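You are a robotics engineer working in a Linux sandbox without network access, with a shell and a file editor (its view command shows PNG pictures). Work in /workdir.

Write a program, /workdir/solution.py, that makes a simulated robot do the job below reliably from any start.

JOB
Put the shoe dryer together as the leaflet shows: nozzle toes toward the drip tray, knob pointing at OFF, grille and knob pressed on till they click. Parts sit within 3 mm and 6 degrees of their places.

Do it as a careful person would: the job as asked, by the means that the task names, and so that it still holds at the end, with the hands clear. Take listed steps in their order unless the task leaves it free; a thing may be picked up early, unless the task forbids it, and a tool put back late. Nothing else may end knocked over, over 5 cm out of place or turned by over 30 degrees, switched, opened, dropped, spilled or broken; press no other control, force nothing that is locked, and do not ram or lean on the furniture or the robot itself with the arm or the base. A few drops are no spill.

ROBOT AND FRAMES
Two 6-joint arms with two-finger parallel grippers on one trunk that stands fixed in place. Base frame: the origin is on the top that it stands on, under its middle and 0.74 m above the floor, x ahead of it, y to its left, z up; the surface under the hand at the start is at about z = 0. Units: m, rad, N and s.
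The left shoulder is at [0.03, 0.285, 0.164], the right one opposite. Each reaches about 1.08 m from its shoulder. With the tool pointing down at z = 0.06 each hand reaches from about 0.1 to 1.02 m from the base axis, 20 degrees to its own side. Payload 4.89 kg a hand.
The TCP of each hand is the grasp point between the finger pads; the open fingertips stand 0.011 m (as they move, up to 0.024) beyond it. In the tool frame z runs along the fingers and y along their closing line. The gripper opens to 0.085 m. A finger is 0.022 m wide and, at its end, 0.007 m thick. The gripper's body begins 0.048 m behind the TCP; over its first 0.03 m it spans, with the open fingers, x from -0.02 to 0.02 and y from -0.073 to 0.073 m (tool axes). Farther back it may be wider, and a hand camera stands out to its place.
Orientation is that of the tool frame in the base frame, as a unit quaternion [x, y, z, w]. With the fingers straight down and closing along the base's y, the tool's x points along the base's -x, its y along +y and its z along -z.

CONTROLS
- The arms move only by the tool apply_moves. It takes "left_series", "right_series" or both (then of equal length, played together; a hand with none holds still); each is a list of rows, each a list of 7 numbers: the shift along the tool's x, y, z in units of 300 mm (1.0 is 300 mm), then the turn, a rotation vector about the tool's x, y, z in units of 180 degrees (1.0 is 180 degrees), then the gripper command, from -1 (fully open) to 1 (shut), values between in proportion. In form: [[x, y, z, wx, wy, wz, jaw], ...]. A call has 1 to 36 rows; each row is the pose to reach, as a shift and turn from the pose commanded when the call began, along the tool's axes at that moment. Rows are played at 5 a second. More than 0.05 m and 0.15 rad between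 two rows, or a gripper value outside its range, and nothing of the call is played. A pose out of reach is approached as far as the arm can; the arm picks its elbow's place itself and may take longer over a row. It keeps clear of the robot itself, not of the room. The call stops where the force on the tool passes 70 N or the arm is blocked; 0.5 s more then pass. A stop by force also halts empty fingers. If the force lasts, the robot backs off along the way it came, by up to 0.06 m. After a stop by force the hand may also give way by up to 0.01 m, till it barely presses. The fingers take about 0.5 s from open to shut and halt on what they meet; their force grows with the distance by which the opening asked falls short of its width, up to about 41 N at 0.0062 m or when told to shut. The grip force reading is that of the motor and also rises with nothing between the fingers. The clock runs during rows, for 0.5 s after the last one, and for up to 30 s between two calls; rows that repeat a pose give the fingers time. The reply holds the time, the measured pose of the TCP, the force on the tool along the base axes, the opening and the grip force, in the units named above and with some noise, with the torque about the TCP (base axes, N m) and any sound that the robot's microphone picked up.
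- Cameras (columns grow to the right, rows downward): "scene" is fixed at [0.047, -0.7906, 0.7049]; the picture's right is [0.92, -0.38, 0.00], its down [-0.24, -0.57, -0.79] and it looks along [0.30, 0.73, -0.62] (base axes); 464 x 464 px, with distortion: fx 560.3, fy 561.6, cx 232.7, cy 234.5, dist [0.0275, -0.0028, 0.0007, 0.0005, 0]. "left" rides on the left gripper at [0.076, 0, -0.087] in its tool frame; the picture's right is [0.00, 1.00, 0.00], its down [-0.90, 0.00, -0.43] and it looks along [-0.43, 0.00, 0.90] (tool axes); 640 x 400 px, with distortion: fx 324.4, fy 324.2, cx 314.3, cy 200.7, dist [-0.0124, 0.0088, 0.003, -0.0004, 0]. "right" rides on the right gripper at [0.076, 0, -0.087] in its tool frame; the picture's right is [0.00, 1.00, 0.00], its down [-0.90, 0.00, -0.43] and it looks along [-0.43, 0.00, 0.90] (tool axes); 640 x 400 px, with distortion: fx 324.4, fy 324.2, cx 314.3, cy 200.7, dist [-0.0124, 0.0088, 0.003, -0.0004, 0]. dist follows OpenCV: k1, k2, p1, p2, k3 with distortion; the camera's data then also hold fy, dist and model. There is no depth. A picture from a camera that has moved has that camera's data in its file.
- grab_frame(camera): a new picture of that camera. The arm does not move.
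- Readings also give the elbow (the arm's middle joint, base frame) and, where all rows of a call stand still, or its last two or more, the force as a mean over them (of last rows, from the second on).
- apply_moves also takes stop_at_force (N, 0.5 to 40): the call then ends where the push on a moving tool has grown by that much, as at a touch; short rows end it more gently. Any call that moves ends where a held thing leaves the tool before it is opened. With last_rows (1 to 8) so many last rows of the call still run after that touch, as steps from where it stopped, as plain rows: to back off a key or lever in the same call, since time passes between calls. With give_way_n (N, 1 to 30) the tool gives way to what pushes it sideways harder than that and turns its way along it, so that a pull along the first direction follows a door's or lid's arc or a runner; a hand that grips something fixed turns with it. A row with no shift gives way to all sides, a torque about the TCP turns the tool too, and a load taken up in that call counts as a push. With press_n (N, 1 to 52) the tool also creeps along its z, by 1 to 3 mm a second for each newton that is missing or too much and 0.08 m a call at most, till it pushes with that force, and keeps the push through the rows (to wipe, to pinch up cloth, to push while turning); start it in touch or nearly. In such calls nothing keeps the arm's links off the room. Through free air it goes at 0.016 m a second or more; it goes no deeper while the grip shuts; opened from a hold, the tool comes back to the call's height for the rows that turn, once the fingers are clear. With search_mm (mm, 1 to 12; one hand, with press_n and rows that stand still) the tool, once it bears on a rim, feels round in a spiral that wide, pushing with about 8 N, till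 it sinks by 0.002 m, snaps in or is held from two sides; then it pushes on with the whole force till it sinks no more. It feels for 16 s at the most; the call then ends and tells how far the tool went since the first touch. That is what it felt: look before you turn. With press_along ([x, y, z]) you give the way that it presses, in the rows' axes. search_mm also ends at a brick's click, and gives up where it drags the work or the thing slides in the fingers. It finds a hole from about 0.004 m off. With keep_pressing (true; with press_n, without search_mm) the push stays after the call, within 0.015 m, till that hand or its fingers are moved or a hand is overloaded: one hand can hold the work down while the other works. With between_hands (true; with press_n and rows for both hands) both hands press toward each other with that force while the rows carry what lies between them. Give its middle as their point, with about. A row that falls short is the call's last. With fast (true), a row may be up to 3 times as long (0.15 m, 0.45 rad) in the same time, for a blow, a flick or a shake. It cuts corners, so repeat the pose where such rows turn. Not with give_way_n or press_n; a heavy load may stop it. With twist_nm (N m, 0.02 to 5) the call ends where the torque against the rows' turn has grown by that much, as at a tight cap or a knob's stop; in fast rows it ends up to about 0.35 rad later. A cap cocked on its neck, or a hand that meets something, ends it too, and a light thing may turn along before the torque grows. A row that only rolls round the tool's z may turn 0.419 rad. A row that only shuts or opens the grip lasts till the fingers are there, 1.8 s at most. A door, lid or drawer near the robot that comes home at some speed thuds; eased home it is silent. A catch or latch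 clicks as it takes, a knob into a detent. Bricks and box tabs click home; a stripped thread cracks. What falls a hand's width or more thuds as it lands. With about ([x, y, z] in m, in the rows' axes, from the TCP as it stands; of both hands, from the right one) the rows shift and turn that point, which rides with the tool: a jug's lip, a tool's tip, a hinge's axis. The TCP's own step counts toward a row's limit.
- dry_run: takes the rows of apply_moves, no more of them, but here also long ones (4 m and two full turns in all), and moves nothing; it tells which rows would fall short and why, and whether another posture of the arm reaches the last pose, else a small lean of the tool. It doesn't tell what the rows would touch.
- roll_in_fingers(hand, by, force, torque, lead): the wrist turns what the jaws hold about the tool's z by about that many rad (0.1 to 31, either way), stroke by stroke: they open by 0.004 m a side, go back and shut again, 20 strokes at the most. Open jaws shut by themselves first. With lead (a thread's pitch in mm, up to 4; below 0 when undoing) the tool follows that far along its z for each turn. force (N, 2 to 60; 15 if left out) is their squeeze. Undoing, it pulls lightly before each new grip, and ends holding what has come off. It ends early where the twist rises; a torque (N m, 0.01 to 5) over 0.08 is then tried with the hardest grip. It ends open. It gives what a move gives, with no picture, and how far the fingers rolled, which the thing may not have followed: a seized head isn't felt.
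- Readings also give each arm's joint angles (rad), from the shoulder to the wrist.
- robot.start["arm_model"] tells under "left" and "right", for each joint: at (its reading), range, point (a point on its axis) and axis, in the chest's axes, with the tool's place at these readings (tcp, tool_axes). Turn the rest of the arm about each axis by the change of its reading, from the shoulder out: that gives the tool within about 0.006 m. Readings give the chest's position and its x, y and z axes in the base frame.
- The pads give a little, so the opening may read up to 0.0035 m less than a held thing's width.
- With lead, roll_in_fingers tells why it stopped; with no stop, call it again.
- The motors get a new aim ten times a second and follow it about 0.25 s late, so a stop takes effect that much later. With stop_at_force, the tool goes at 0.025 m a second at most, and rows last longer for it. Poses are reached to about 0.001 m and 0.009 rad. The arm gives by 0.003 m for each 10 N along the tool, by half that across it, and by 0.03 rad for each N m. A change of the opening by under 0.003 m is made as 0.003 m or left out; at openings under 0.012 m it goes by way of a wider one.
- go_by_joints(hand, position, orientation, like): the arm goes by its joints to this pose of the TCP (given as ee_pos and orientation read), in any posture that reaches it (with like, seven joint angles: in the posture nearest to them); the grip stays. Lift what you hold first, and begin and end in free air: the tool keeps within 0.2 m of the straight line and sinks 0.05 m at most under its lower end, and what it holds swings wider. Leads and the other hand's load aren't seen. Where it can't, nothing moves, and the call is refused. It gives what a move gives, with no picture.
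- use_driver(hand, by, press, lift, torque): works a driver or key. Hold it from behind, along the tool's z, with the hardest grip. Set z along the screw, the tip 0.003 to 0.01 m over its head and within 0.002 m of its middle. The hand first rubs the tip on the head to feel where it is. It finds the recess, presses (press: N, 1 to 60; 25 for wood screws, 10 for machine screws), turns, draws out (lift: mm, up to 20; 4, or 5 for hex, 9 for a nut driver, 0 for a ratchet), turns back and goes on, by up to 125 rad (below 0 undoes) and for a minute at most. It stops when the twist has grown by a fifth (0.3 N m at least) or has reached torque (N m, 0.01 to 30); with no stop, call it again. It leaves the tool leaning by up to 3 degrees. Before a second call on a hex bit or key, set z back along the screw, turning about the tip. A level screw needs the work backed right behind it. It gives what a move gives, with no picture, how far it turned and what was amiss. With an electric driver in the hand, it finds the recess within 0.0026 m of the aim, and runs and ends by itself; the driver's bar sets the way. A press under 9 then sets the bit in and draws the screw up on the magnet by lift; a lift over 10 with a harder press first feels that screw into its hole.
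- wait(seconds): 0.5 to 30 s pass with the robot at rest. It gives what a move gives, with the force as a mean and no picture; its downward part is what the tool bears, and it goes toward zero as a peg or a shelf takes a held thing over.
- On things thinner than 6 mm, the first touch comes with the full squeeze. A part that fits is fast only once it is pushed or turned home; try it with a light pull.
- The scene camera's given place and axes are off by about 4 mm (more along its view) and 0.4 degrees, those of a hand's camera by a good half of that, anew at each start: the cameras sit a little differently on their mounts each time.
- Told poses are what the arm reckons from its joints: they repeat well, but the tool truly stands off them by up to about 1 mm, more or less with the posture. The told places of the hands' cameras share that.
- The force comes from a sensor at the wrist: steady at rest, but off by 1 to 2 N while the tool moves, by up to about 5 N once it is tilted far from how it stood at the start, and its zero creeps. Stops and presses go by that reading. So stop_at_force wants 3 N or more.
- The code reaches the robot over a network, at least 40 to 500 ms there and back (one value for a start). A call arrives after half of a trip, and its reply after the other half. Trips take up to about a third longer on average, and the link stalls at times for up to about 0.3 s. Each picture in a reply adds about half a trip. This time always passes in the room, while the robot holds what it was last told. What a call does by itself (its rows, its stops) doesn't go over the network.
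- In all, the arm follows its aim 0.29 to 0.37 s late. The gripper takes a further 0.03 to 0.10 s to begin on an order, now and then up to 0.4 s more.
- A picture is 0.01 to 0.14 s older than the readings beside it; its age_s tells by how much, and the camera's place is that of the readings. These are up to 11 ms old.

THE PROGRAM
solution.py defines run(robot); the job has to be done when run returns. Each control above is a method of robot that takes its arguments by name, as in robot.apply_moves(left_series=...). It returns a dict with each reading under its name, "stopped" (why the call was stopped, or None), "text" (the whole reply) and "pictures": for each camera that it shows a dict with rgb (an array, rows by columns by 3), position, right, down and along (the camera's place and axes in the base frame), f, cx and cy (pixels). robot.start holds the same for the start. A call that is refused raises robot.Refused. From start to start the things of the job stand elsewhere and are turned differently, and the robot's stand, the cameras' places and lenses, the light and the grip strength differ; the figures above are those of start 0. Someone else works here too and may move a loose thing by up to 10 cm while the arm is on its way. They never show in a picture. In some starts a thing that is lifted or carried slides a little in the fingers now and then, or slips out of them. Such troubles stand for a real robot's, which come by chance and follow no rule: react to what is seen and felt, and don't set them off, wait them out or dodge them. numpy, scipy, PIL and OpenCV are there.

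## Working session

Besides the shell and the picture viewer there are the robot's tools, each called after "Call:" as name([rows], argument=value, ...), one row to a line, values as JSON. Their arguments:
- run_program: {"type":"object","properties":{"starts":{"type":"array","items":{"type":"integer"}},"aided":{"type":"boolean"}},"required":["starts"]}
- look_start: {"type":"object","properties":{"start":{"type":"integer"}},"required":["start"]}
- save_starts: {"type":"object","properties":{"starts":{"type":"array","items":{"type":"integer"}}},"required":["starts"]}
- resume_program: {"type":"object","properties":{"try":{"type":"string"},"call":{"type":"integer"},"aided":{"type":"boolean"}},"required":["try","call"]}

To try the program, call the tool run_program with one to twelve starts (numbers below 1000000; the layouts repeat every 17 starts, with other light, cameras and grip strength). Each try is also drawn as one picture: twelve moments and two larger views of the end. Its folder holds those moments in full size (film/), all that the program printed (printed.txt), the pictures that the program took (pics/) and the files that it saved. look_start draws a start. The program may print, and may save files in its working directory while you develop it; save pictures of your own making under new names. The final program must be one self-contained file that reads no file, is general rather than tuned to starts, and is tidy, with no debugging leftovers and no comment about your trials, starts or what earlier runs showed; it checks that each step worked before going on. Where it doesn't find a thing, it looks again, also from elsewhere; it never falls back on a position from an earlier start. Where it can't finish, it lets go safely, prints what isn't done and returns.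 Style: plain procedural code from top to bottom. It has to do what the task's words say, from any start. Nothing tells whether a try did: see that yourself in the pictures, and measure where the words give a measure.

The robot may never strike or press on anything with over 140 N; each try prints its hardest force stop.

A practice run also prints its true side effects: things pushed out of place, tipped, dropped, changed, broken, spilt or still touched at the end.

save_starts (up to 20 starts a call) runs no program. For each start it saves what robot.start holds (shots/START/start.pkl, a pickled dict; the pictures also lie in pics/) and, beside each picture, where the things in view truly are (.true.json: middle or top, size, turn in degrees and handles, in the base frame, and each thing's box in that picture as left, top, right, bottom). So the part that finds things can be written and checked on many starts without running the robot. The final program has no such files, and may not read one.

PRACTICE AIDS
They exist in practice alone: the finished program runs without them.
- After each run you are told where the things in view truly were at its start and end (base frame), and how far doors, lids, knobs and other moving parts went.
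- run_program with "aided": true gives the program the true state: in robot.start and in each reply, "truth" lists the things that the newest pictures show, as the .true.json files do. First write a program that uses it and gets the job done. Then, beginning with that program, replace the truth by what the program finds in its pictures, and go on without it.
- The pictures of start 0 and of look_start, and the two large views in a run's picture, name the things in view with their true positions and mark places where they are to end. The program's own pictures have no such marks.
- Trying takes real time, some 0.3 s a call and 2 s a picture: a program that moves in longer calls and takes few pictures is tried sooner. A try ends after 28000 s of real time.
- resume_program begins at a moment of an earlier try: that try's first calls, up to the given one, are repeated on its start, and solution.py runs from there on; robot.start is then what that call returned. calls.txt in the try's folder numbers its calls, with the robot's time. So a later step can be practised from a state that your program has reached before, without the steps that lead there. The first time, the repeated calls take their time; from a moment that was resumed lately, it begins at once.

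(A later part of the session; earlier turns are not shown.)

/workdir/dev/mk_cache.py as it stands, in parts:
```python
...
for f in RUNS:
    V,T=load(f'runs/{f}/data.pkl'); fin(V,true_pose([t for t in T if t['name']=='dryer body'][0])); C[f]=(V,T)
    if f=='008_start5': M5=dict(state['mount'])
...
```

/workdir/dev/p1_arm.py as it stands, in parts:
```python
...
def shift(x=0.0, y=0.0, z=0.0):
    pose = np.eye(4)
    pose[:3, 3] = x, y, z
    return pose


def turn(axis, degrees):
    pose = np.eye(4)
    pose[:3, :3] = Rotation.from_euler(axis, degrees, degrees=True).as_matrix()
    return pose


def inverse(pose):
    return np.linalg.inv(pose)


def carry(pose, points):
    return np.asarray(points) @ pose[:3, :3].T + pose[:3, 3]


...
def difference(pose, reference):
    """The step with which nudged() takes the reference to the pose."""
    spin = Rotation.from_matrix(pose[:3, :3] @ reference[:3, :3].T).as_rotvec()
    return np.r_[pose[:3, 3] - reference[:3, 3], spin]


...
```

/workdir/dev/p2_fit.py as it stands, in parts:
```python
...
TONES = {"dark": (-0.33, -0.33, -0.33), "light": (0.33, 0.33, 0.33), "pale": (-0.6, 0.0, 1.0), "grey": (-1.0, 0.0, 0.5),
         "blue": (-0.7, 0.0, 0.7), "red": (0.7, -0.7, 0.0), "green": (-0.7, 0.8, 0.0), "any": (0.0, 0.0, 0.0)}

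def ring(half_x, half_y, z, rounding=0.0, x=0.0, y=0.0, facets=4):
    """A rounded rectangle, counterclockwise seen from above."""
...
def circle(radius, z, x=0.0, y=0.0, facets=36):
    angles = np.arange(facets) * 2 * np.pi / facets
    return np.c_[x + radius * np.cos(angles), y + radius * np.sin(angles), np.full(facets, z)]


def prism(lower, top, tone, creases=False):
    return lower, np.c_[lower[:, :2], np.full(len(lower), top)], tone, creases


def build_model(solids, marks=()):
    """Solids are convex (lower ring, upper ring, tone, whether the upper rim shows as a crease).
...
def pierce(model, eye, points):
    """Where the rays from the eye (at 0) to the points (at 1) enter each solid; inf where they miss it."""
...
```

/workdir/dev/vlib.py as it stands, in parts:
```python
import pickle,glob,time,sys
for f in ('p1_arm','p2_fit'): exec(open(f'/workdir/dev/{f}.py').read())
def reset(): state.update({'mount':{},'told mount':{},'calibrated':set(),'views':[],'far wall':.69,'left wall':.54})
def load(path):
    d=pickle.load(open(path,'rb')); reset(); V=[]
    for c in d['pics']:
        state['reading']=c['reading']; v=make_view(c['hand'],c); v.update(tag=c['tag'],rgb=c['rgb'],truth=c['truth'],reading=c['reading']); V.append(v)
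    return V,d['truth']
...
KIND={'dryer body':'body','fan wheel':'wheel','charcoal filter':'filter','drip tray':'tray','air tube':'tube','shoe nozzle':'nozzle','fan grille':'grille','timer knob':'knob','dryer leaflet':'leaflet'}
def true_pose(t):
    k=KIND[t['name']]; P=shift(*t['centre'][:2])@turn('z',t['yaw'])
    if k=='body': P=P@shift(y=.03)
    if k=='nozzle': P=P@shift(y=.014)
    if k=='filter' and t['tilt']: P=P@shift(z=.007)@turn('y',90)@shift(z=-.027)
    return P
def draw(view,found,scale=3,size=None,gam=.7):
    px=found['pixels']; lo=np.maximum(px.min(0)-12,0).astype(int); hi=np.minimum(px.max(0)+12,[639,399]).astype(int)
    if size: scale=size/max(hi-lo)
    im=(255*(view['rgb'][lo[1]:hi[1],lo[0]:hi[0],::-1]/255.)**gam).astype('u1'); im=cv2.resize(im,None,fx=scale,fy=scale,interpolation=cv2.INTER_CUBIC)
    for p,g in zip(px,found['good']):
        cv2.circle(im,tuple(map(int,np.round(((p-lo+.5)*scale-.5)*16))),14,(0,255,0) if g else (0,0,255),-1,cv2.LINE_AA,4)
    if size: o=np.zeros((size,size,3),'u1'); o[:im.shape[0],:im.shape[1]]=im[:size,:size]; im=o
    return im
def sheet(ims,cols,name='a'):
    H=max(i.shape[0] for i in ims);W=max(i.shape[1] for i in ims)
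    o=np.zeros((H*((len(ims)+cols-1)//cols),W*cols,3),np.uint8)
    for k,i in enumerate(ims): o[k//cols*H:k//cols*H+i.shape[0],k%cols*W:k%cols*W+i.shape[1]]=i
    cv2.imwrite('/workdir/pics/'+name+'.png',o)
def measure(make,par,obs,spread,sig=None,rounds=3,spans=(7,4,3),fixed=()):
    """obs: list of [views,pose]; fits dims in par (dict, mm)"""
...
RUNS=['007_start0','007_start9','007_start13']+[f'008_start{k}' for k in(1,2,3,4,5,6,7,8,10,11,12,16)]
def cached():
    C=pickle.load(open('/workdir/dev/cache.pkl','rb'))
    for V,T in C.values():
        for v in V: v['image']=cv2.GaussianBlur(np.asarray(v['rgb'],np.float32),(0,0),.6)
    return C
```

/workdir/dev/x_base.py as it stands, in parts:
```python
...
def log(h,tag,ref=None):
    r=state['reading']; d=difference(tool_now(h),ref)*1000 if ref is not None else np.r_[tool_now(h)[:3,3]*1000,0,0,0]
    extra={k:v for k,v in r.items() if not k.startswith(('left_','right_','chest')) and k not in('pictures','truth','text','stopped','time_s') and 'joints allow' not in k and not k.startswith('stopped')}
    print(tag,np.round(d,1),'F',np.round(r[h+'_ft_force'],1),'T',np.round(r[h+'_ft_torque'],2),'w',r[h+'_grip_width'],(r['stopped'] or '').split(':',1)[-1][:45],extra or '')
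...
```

View /workdir/start0/pics/000_scene.png

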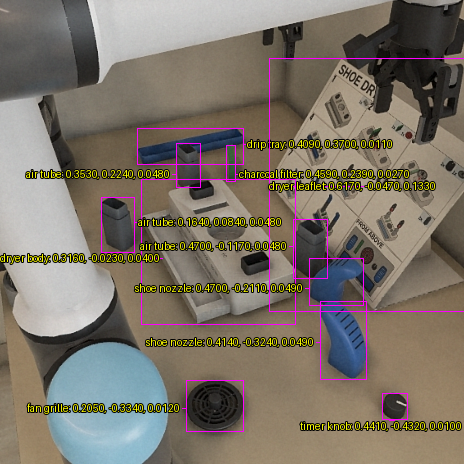

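```bash
cd /workdir; cat > dev/t2.py <<'E'
exec(open('/workdir/dev/vlib.py').read())
d=pickle.load(open(f'runs/{sys.argv[1]}/data.pkl','rb'))
ims=[cv2.resize(c['rgb'][:,:,::-1],None,fx=.75,fy=.75,interpolation=cv2.INTER_AREA) for c in d['pics'] if c['tag']=='s']
sheet(ims,4)
print([ (c['hand'],c['tag']) for c in d['pics']])
for t in d['truth']: print(t)
E
python3 dev/t2.py 008_start12
```

```text
[('right', 's'), ('left', 's'), ('left', 's'), ('left', 's'), ('left', 's'), ('left', 's'), ('right', 's'), ('right', 's'), ('right', 's'), ('right', 's'), ('left', 'body'), ('left', 'body'), ('left', 'body'), ('left', 'body'), ('left', 'hover air tube'), ('right', 'body'), ('right', 'body'), ('right', 'body'), ('right', 'body'), ('right', 'hover timer knob'), ('right', 'hover shoe cream jar'), ('right', 'hover suede brush'), ('right', 'hover toddler shoe'), ('right', 'hover shoe lace packet'), ('right', 'hover fan wheel'), ('right', 'hover shoe nozzle'), ('right', 'hover shoe nozzle')]
{'name': 'toddler shoe', 'centre': [0.121, -0.755, 0.022], 'size': [0.13, 0.056, 0.044], 'yaw': 0.0, 'tilt': 0, 'foot_top_z': [0.0, 0.044]}
{'name': 'shoe lace packet', 'centre': [0.331, -0.66, 0.011], 'size': [0.075, 0.04, 0.022], 'yaw': -86.0, 'tilt': 0, 'foot_top_z': [0.0, 0.022]}
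{'name': 'shoe cream jar', 'centre': [0.246, -0.665, 0.019], 'size': [0.052, 0.052, 0.038], 'yaw': -90.0, 'tilt': 0, 'foot_top_z': [0.0, 0.038]}
{'name': 'suede brush', 'centre': [0.281, -0.755, 0.014], 'size': [0.095, 0.034, 0.028], 'yaw': -2.0, 'tilt': 0, 'foot_top_z': [0.0, 0.028]}
{'name': 'brown carton left top flap', 'centre': [0.281, -0.915, 0.009], 'handles': [[0.316, -0.915, 0.009]], 'moves': 'turns', 'axis': [0.0, 1.0, -0.03], 'pivot': [0.238, -0.915, 0.009], 'now': 0.0, 'shut_open': [90.0, 0.0]}
{'name': 'brown carton front top flap', 'centre': [0.285, -0.95, 0.002], 'handles': [[0.32, -0.95, 0.002]], 'moves': 'turns', 'axis': [0.0, -1.0, 0.0], 'pivot': [0.242, -0.95, 0.002], 'now': 0.0, 'shut_open': [90.0, 0.0]}
{'name': 'dryer body', 'centre': [0.272, 0.085, 0.04], 'size': [0.32, 0.18, 0.08], 'yaw': -89.0, 'tilt': 0, 'foot_top_z': [0.0, 0.08]}
{'name': 'fan wheel', 'centre': [0.082, -0.091, 0.014], 'size': [0.062, 0.064, 0.027], 'yaw': -163.0, 'tilt': 0, 'foot_top_z': [0.0, 0.027]}
{'name': 'charcoal filter', 'centre': [0.144, 0.242, 0.007], 'size': [0.014, 0.07, 0.054], 'yaw': 75.0, 'tilt': 90, 'foot_top_z': [0.0, 0.014]}
{'name': 'drip tray', 'centre': [0.216, 0.401, 0.011], 'size': [0.26, 0.045, 0.022], 'yaw': -95.0, 'tilt': 0, 'foot_top_z': [0.0, 0.022]}
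{'name': 'air tube', 'centre': [0.056, 0.182, 0.048], 'size': [0.036, 0.052, 0.095], 'yaw': 88.0, 'tilt': 0, 'foot_top_z': [0.0, 0.095]}
{'name': 'air tube', 'centre': [0.331, 0.516, 0.048], 'size': [0.036, 0.052, 0.095], 'yaw': 169.0, 'tilt': 0, 'foot_top_z': [0.0, 0.095]}
{'name': 'air tube', 'centre': [0.413, 0.095, 0.048], 'size': [0.036, 0.052, 0.095], 'yaw': -74.0, 'tilt': 0, 'foot_top_z': [0.0, 0.095]}
{'name': 'air tube', 'centre': [0.405, 0.334, 0.048], 'size': [0.036, 0.052, 0.095], 'yaw': 29.0, 'tilt': 0, 'foot_top_z': [0.0, 0.095]}
{'name': 'shoe nozzle', 'centre': [0.209, -0.143, 0.049], 'size': [0.042, 0.08, 0.099], 'yaw': -87.0, 'tilt': 0, 'foot_top_z': [0.0, 0.099]}
{'name': 'shoe nozzle', 'centre': [0.319, -0.292, 0.049], 'size': [0.042, 0.08, 0.099], 'yaw': 135.0, 'tilt': 0, 'foot_top_z': [0.0, 0.099]}
{'name': 'fan grille', 'centre': [0.15, -0.282, 0.012], 'size': [0.082, 0.082, 0.024], 'yaw': 139.0, 'tilt': 0, 'foot_top_z': [0.0, 0.024]}
{'name': 'timer knob', 'centre': [0.414, -0.31, 0.01], 'size': [0.031, 0.032, 0.02], 'yaw': -62.0, 'tilt': 0, 'foot_top_z': [0.0, 0.02]}
{'name': 'dryer leaflet', 'centre': [0.565, 0.114, 0.133], 'size': [0.42, 0.193, 0.265], 'yaw': -91.0, 'tilt': 0, 'foot_top_z': [0.0, 0.265]}
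```

View /workdir/pics/a.png

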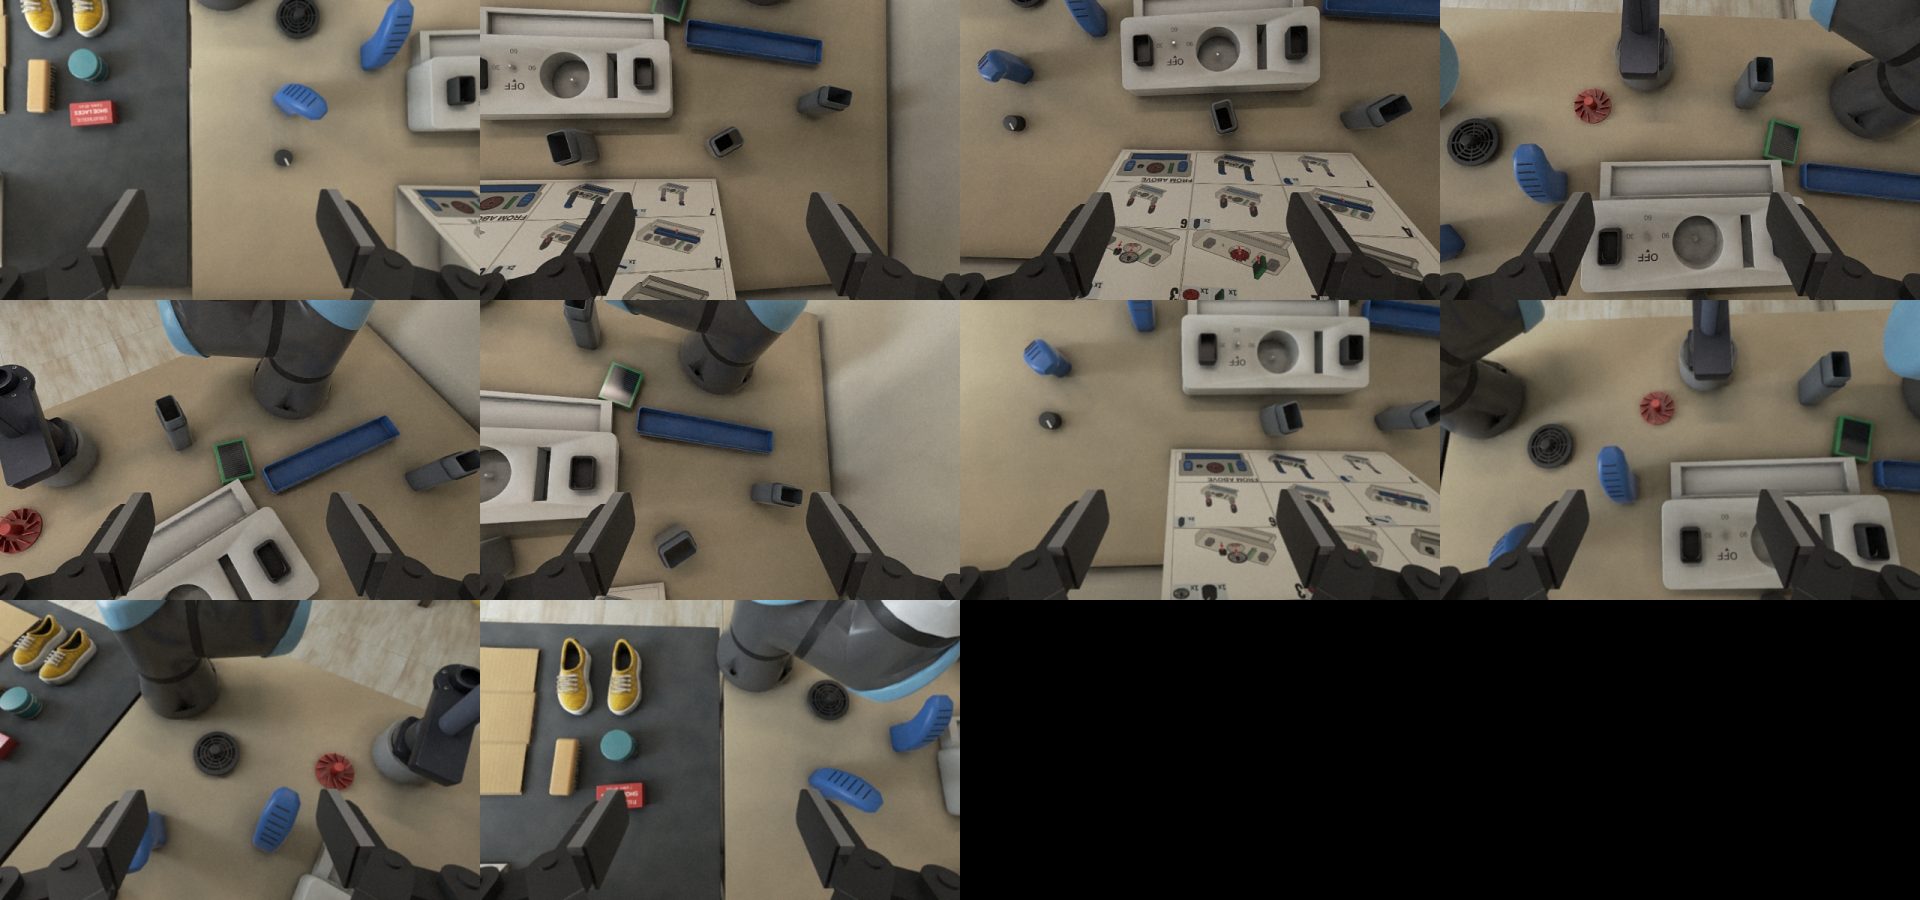

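```bash
cd /workdir; cat > dev/t2.py <<'E'
exec(open('/workdir/dev/vlib.py').read())
ims=[]
for f in RUNS:
    d=pickle.load(open(f'runs/{f}/data.pkl','rb'))
    c=[c for c in d['pics'] if c['tag']=='s'][2]
    im=cv2.resize(c['rgb'][:,:,::-1],None,fx=.6,fy=.6,interpolation=cv2.INTER_AREA); cv2.putText(im,f[4:],(5,230),0,.6,(0,255,255),2); ims.append(im)
sheet(ims,5)
E
python3 dev/t2.py
```

```text
(no output)
```

View /workdir/pics/a.png

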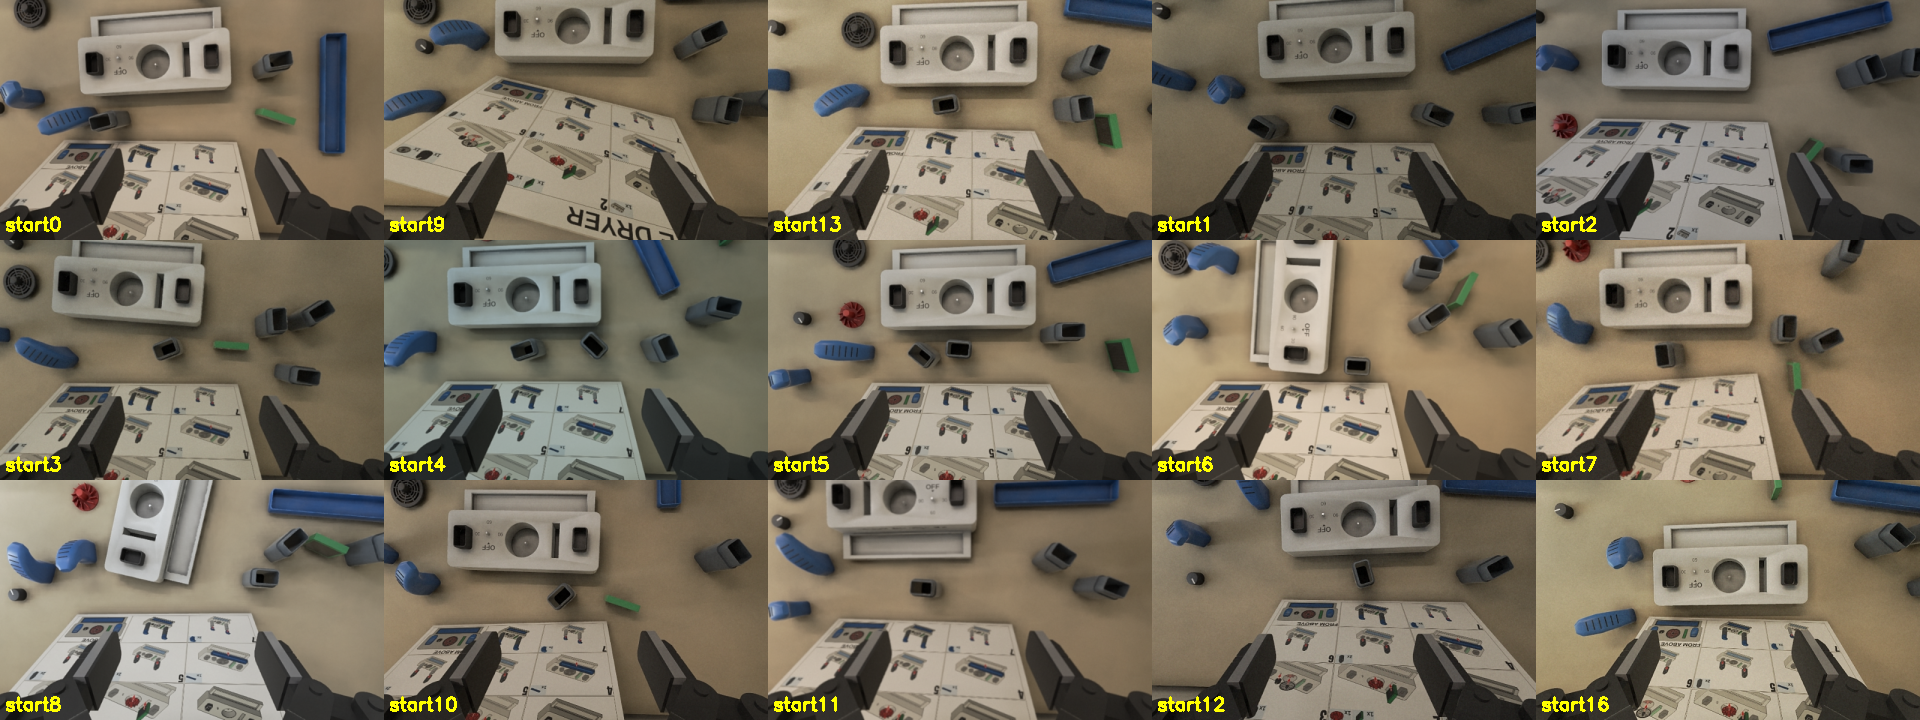

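```bash
cd /workdir
sed -i 's/"blue": (-0.7, 0.0, 0.7), "red"/"slate": (-1.4, 0.0, 0.9), "blue": (-0.7, 0.0, 0.7), "red"/' dev/p2_fit.py
cat > dev/p3_things.py <<'E'

# ---------------------------------------------------------------- the things

def slanted_ring(back, front, half_x, rounding):
    """A cross-section of the nozzle between a point (y, z) on its back and one on its front."""
    (y, z), (dy, dz) = np.add(back, front) / 2, np.subtract(back, front)
    half_y = np.hypot(dy, dz) / 2
    section = ring(half_x, half_y, 0, min(rounding, half_y - 1e-4), facets=3)
    return carry(shift(0, y, z) @ turn("x", np.degrees(np.arctan2(dz, dy))), section)


NOZZLE_RINGS = [ring(0.018, 0.026, z, 0.0097, facets=3) for z in (0, 0.024)] + [
    slanted_ring(row[:2], row[2:4], *row[4:]) for row in 0.001 * np.array([
        (20.75, 44.35, -25.1, 41.8, 19.6, 11.4), (12.0, 65.0, -28.85, 55.6, 20.2, 13.3),
        (-2.1, 82.1, -32.5, 67.3, 20.8, 12.1), (-17.6, 93.1, -40.2, 74.9, 19.4, 10.9),
        (-33.25, 97.9, -46.55, 79.7, 18.2, 9.0), (-42.9, 98.1, -51.1, 84.2, 14.5, 7.2),
        (-50.0, 96.5, -54.2, 87.25, 9.75, 4.6)])]

MODELS = {
    "body": build_model(
        [prism(ring(0.1598, 0.0598, 0.0045, 0.0118), 0.0594, "pale"), prism(ring(0.148, 0.0325, 0.002, y=-0.0875), 0.0244, "pale")]
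        + [prism(ring(0.0145, 0.0225, 0.06, 0.0062, x=x), 0.077, "dark") for x in (0.12, -0.12)],
        [(ring(0.00736, 0.0354, 0.0595, x=-0.07), "dark"), (circle(0.0359, 0.0595), "dark")]),
    "filter": build_model([prism(ring(0.00695, 0.0347, 0), 0.0535, "green", True)]),
    "wheel": build_model([prism(circle(0.032, 0), 0.0029, "red"), prism(circle(0.008, 0.0029, facets=20), 0.0266, "any", True)]),
    "knob": build_model([prism(circle(0.0153, 0, facets=28), 0.0182, "dark")], [(ring(0.0016, 0.00695, 0.0203, y=0.00795), "light")]),
    "grille": build_model(
        [prism(circle(0.035, 0), 0.005, "dark"), prism(circle(0.0409, 0.005), 0.0097, "dark"),
         prism(circle(0.0091, 0.0097, facets=20), 0.023, "any")], [(circle(0.0328, 0.0098), "any")]),
    "tray": build_model([(ring(0.1294, 0.02225, 0, 0.004), ring(0.1296, 0.0217, 0.0208, 0.004), "blue", False)]),
    "tube": build_model(
        [prism(ring(0.018, 0.026, 0, 0.0099), 0.075, "slate", True), prism(ring(0.01465, 0.0226, 0.075, 0.0062), 0.0908, "slate"),
         (ring(0.01465, 0.0226, 0.0908, 0.0062), ring(0.0124, 0.0202, 0.095, 0.0041), "slate", False)],
        [(ring(0.01185, 0.0199, 0.0951, 0.0036), "dark")]),
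    "nozzle": build_model([(lower, upper, "blue", False) for lower, upper in zip(NOZZLE_RINGS, NOZZLE_RINGS[1:])]),
}
E
sed -i "s/for f in ('p1_arm','p2_fit'):/for f in [f[:-3].split('\/')[-1] for f in sorted(glob.glob('\/workdir\/dev\/p[0-9]_*.py'))]:/" dev/vlib.py
cat > dev/t2.py <<'E'
exec(open('/workdir/dev/vlib.py').read())
C=cached()
def rays(v):
    u,w=np.meshgrid(np.arange(0,640,2.),np.arange(0,400,2.)); K=np.array([[v['f'],0,v['cx']],[0,v['fy'],v['cy']],[0,0,1]])
    n=cv2.undistortPoints(np.c_[u.ravel(),w.ravel()][:,None],K,np.array(v['dist']))[:,0]
    return np.c_[n,np.ones(len(n))]@v['camera'][:3,:3].T
S={}
pan=np.full((900,1800,3),255,np.uint8); col=dict(table=(80,160,200),body=(160,160,160),filter=(0,160,0),wheel=(0,0,255),knob=(0,0,0),grille=(120,0,120),tray=(255,0,0),tube=(128,128,0),nozzle=(255,160,0),leaflet=(200,120,255))
rg=np.random.default_rng(0); pts=[]
for f in RUNS:
    V,T=C[f]
    for v in V:
        if v['tag']!='s': continue
        R=rays(v); eye=v['camera'][:3,3]; L=np.log(v['image'][::2,::2].reshape(-1,3)+8); cov=v['cover'][::2,::2].ravel().astype(float)
        g=eye-R*(eye[2]/R[:,2:]); free=np.isinf(cov)&(R[:,2]<0); on=free&(g[:,0]>-.05)&(g[:,0]<.45)&(g[:,1]>-.47)&(g[:,1]<.53)
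        lab=np.full(len(R),'',object); best=np.full(len(R),np.inf); lab[on]='table'
        for t in T:
            k=KIND.get(t['name'])
            if not k: continue
            P=true_pose(t); B=inverse(P)
            m=MODELS[k] if k!='leaflet' else build_model([(ring(.2,.002,0.005,y=-.09),ring(.2,.002,.25,y=.08),'pale',False)])
            e=pierce(m,carry(B,eye),carry(B,eye+R)).min(1); w=(e<best)&free; lab[w]=k; best[w]=e[w]
        ref=np.median(L[lab=='table'],0); med=np.median(L[on],0)
        S.setdefault('ref',[]).append(np.r_[ref,med-ref])
        D=L-ref; F=np.c_[D.mean(1),D[:,2]-D[:,0],D[:,1]-(D[:,0]+D[:,2])/2]
        for k in col:
            m=cv2.erode((lab==k).reshape(200,320).astype('u1'),np.ones((3,3),'u1')).ravel()>0
            if m.any():
                S.setdefault(k,[]).append(F[m][rg.choice(m.sum(),min(m.sum(),300))])
                for p in F[m][rg.choice(m.sum(),25)]: pts.append((p,col[k]))
for i in rg.permutation(len(pts)):
    p,c=pts[i]; cv2.circle(pan,(int(450+p[1]*250),int(250-p[0]*250)),1,c,-1); cv2.circle(pan,(int(1350+p[1]*250),int(450-p[2]*500)),1,c,-1)
for x in(450,1350):
    for d in np.arange(-1.5,1.6,.5): cv2.line(pan,(int(x+250*d),0),(int(x+250*d),899),(200,200,200))
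for y in range(0,900,125): cv2.line(pan,(0,y),(899,y),(200,200,200))
for y in range(50,900,100): cv2.line(pan,(900,y),(1799,y),(200,200,200))
cv2.imwrite('pics/a.png',pan)
r=np.array(S.pop('ref')); print('table rgb',np.percentile(np.exp(r[:,:3])-8,[0,50,100],axis=0).round(0),'b-r',np.percentile(r[:,2]-r[:,0],[0,50,100]).round(2),'median off',np.abs(r[:,3:]).max(0).round(2))
for k,x in S.items():
    x=np.concatenate(x); print(k.ljust(8),*[np.percentile(x[:,j],[2,10,50,90,98]).round(2) for j in range(3)])
E
python3 dev/t2.py
```

```text
table rgb [[ 91.  84.  65.]
 [134. 119.  96.]
 [181. 162. 134.]] b-r [-0.44 -0.32 -0.12] median off [0.07 0.07 0.06]
table    [-0.57 -0.25  0.01  0.16  0.26] [-0.06 -0.03  0.    0.05  0.09] [-0.02 -0.01  0.    0.01  0.02]
body     [-1.31 -0.37  0.16  0.39  0.49] [0.1  0.14 0.2  0.25 0.28] [-0.05 -0.04 -0.03 -0.02 -0.  ]
knob     [-1.44 -1.29 -0.64 -0.15  0.33] [0.05 0.1  0.21 0.27 0.31] [-0.06 -0.05 -0.04 -0.01  0.01]
grille   [-1.91 -1.5  -0.92 -0.51 -0.34] [0.01 0.11 0.21 0.27 0.3 ] [-0.07 -0.05 -0.04 -0.01  0.01]
tube     [-2.3  -1.58 -0.59 -0.3  -0.18] [0.04 0.13 0.28 0.36 0.41] [-0.06 -0.05 -0.03 -0.01  0.02]
nozzle   [-0.88 -0.71 -0.41 -0.12  0.05] [0.52 0.69 0.93 1.08 1.16] [-0.09 -0.08 -0.05 -0.03 -0.02]
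leaflet  [-0.84 -0.47  0.28  0.45  0.51] [0.06 0.1  0.16 0.24 0.82] [-0.08 -0.04 -0.03 -0.01 -0.  ]
filter   [-1.24 -1.04 -0.48 -0.23 -0.02] [-0.01  0.04  0.3   0.43  0.47] [-0.06 -0.02  0.28  0.43  0.46]
tray     [-1.25 -0.98 -0.63 -0.37 -0.12] [0.6  0.78 0.94 1.18 1.37] [-0.11 -0.1  -0.07 -0.03  0.  ]
wheel    [-1.77 -1.41 -0.79 -0.38 -0.2 ] [-1.25 -1.02 -0.61 -0.33 -0.24] [-0.64 -0.54 -0.39 -0.28 -0.24]
```

View /workdir/pics/a.png

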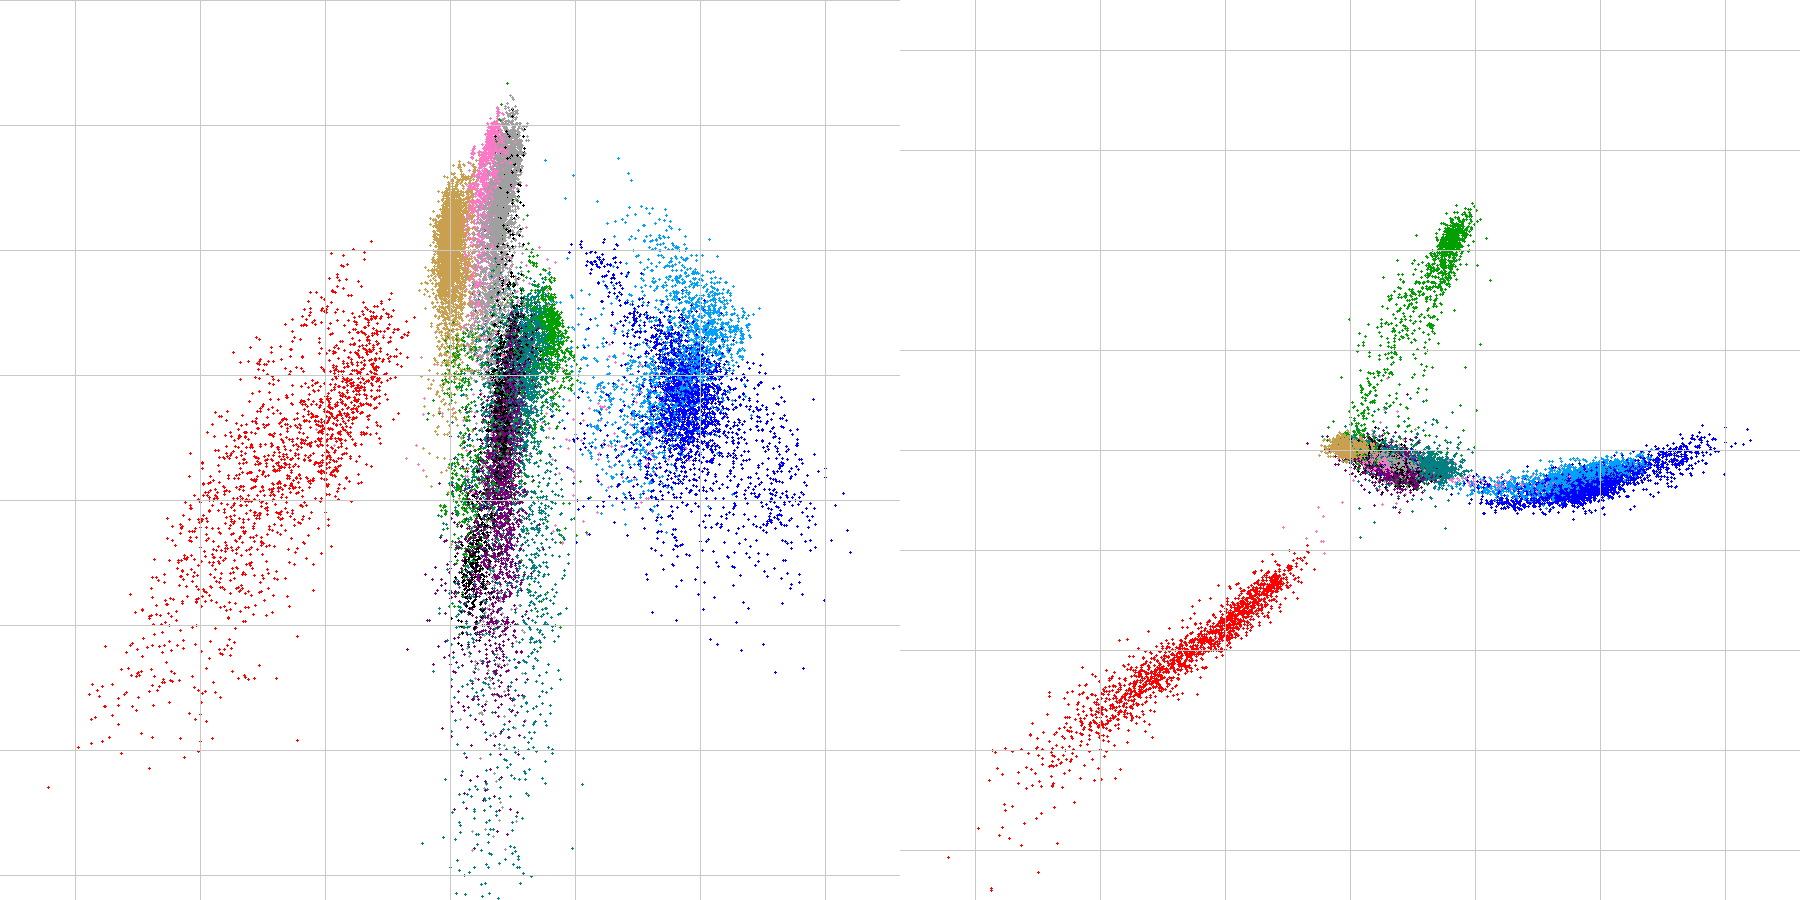

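```bash
cd /workdir; cat > dev/t2.py <<'E'
exec(open('/workdir/dev/vlib.py').read())
C=cached()
def make(p):
    lean=np.degrees(np.arctan2(p['z1']-p['z0'],p['y1']-p['y0'])); L=np.hypot(p['z1']-p['z0'],p['y1']-p['y0'])
    P=shift(0,p['y0'],p['z0'])@turn('x',lean)
    return build_model([(carry(P,ring(p['a'],L/2,-p['t'],y=L/2)),carry(P,ring(p['a'],L/2,0,y=L/2)),'light',False)])
par=dict(a=210,y0=-95,z0=4,y1=90,z1=263,t=3); obs=[]
for f in RUNS:
    V,T=C[f]; t=[t for t in T if t['name']=='dryer leaflet'][0]; obs.append([[v for v in V if v['tag']=='s'],true_pose(t)])
P0=[o[1] for o in obs]
res=measure(make,par,obs,[.001,.001,.0002,.001,.001,.01],sig=10,rounds=5,spans=(12,7,4),fixed=('t',))
print(np.array([difference(o[1],p)[[0,1,5]]*1000 for o,p in zip(obs,P0)]).round(1).T)
ims=[draw(v,f,size=380,gam=1) for o,r in list(zip(obs,res))[:3] for v,f in zip(o[0],r['each']) if f and len(f['good'])>40]
sheet(ims[:10],5)
E
python3 dev/t2.py
```

```text
a=210.28(0.09) y0=-96.57(0.26) z0=6.46(0.31) y1=86.06(2.99) z1=267.49(4.22) support 0.83
[[-0.4  0.4 -0.1 -0.1  0.   0.5 -0.1  0.4 -0.5 -1.   0.   0.1  0.4  0.2
   0.2]
 [ 0.6 -0.1 -0.8 -0.   0.7  0.5  0.9 -0.6  0.7  0.5  0.4  1.3  0.4 -0.1
  -1.1]
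 [ 0.4  1.2 -0.5  0.4 -0.7  0.3  1.4 -0.3  0.5 -1.4  5.7  6.  -6.9  4.6
  -1.5]]
```

View /workdir/pics/a.png

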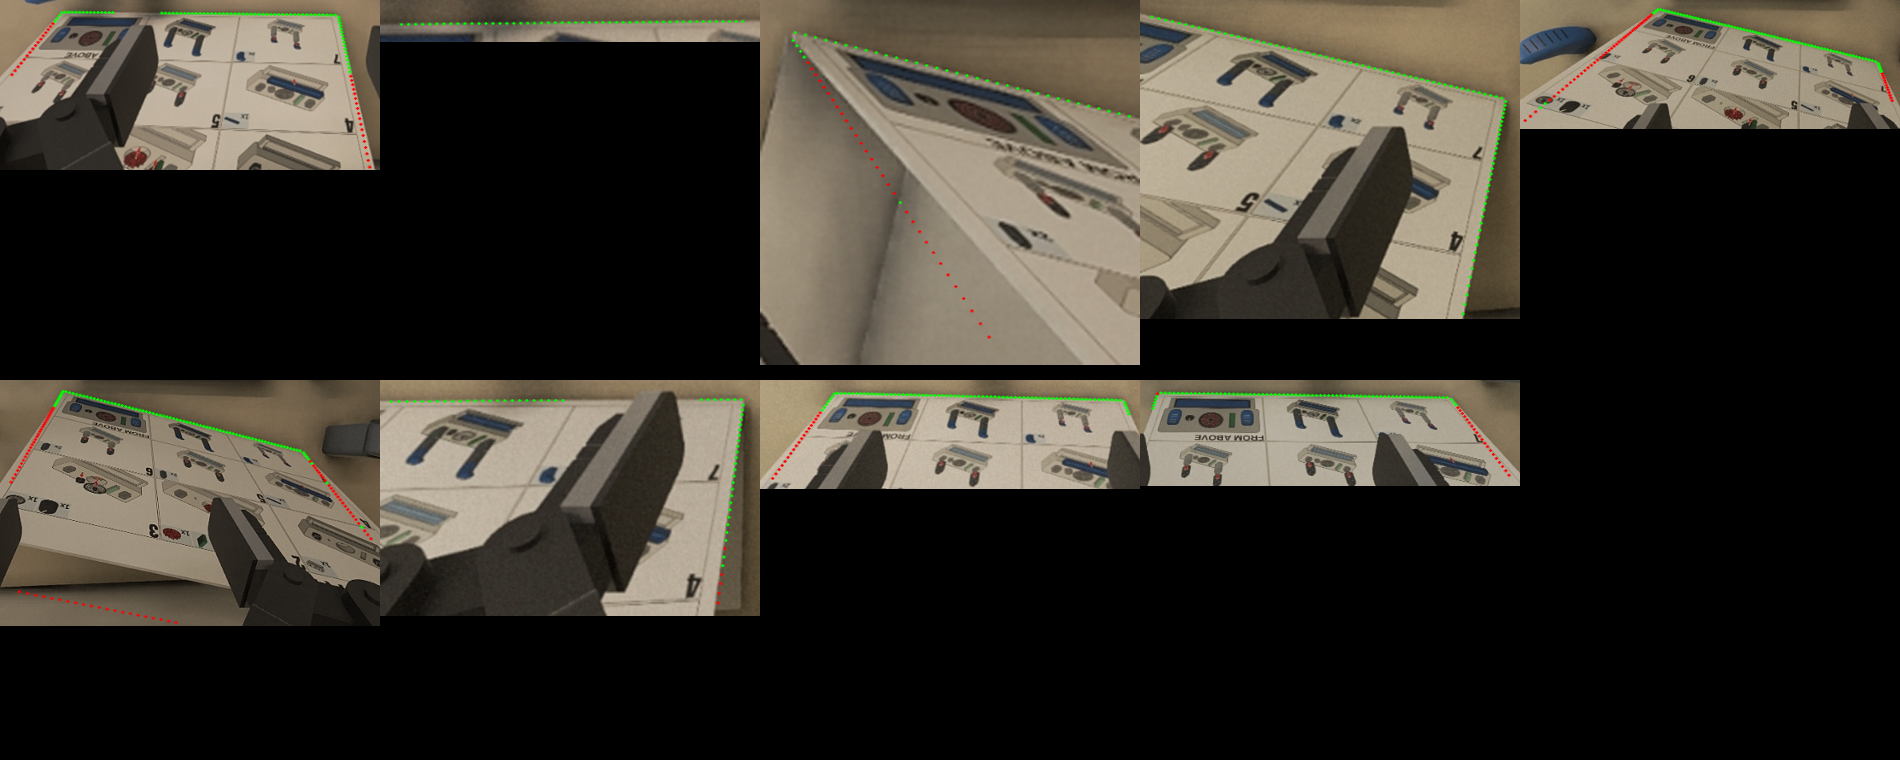

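```bash
cd /workdir; sed -i 's/y1=90,z1=263,t=3/y1=28,z1=263,t=5/' dev/t2.py; python3 dev/t2.py
```

```text
a=209.68(0.06) y0=-96.39(0.26) z0=6.29(0.24) y1=38.16(0.43) z1=244.25(0.64) support 0.95
[[-0.5  0.3 -0.2 -0.2 -0.1  0.3 -0.2  0.2 -0.6 -1.   1.8  0.1  0.3  0.1
   0.1]
 [-0.3 -0.2  0.3  0.3 -0.6 -0.5  0.2  0.3 -0.3 -1.   0.2  0.4  0.4 -0.1
  -0.7]
 [ 0.6  0.7 -0.6 -0.  -0.8  0.3  2.4  0.1  0.8 -1.3  4.3  6.8 -6.5  4.4
  -1.5]]
```

View /workdir/pics/a.png

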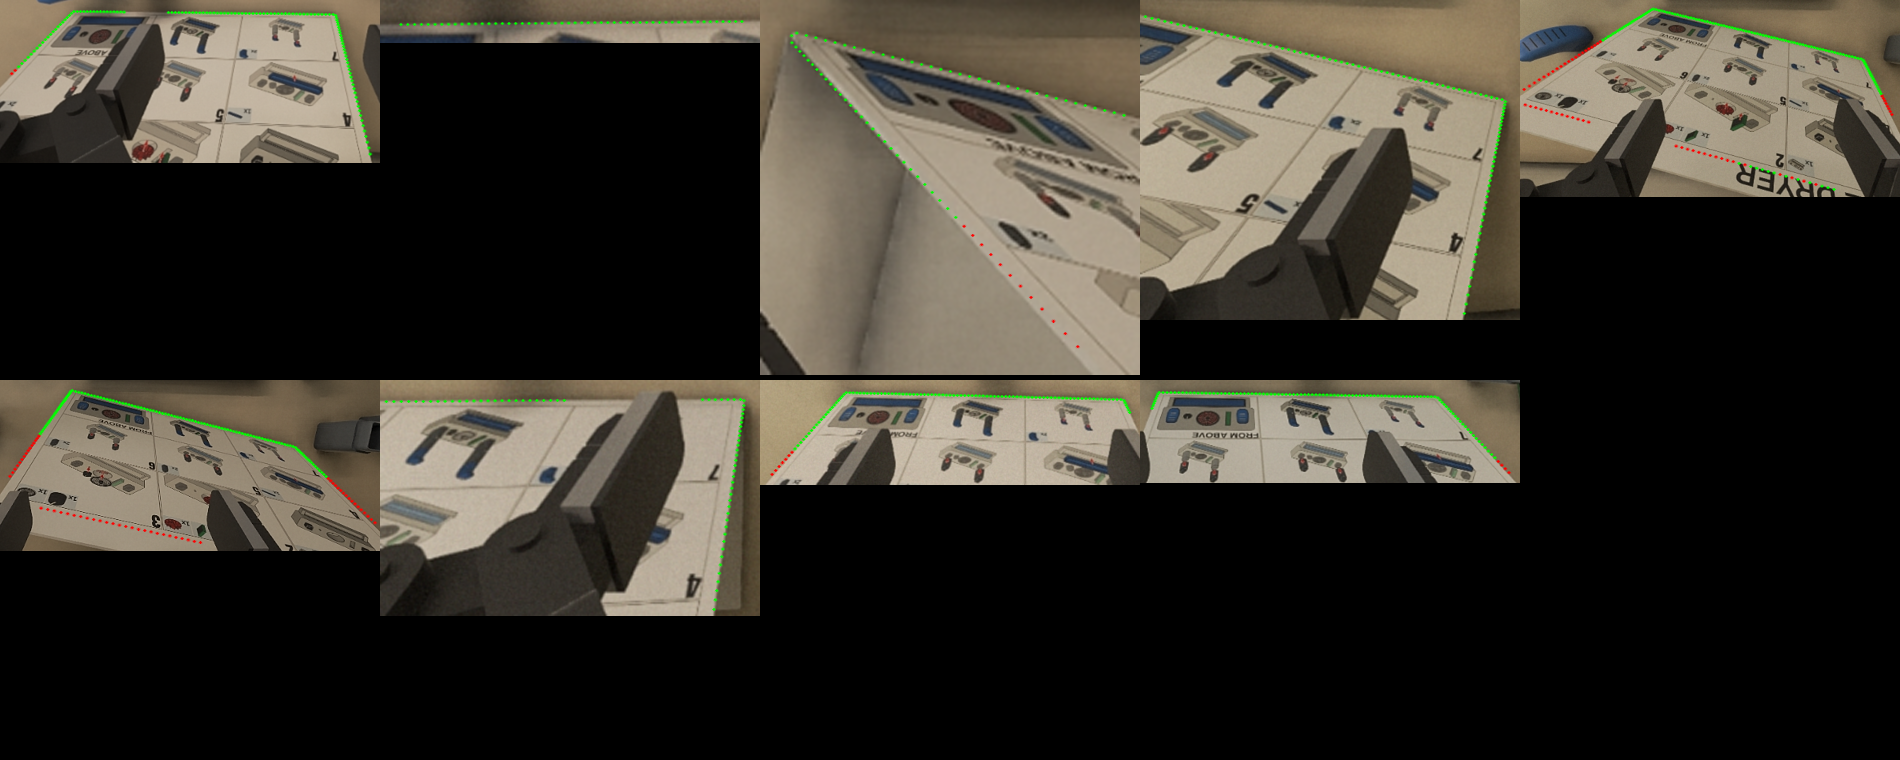

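```bash
cd /workdir; sed -i 's/y0=-95,z0=4,y1=28,z1=263,t=5/y0=-96.4,z0=6,y1=53,z1=264,t=5/' dev/t2.py; python3 dev/t2.py
```

```text
a=209.65(0.06) y0=-96.46(0.26) z0=6.71(0.21) y1=52.57(0.36) z1=265.69(0.32) support 0.99
[[-0.6  0.3 -0.2 -0.3  0.1  0.3 -0.1  0.1 -0.6 -1.   1.5  0.1  0.3  0.1
   0. ]
 [ 0.1 -0.2  0.2 -0.1  0.  -0.2  0.6  0.2  0.1 -0.8 -0.   0.6  0.3  0.1
  -0.7]
 [ 0.4 -0.6 -0.2  0.2  0.6 -0.2  2.8  0.2  0.5 -1.5  6.3  7.4 -6.6  4.5
  -1. ]]
```

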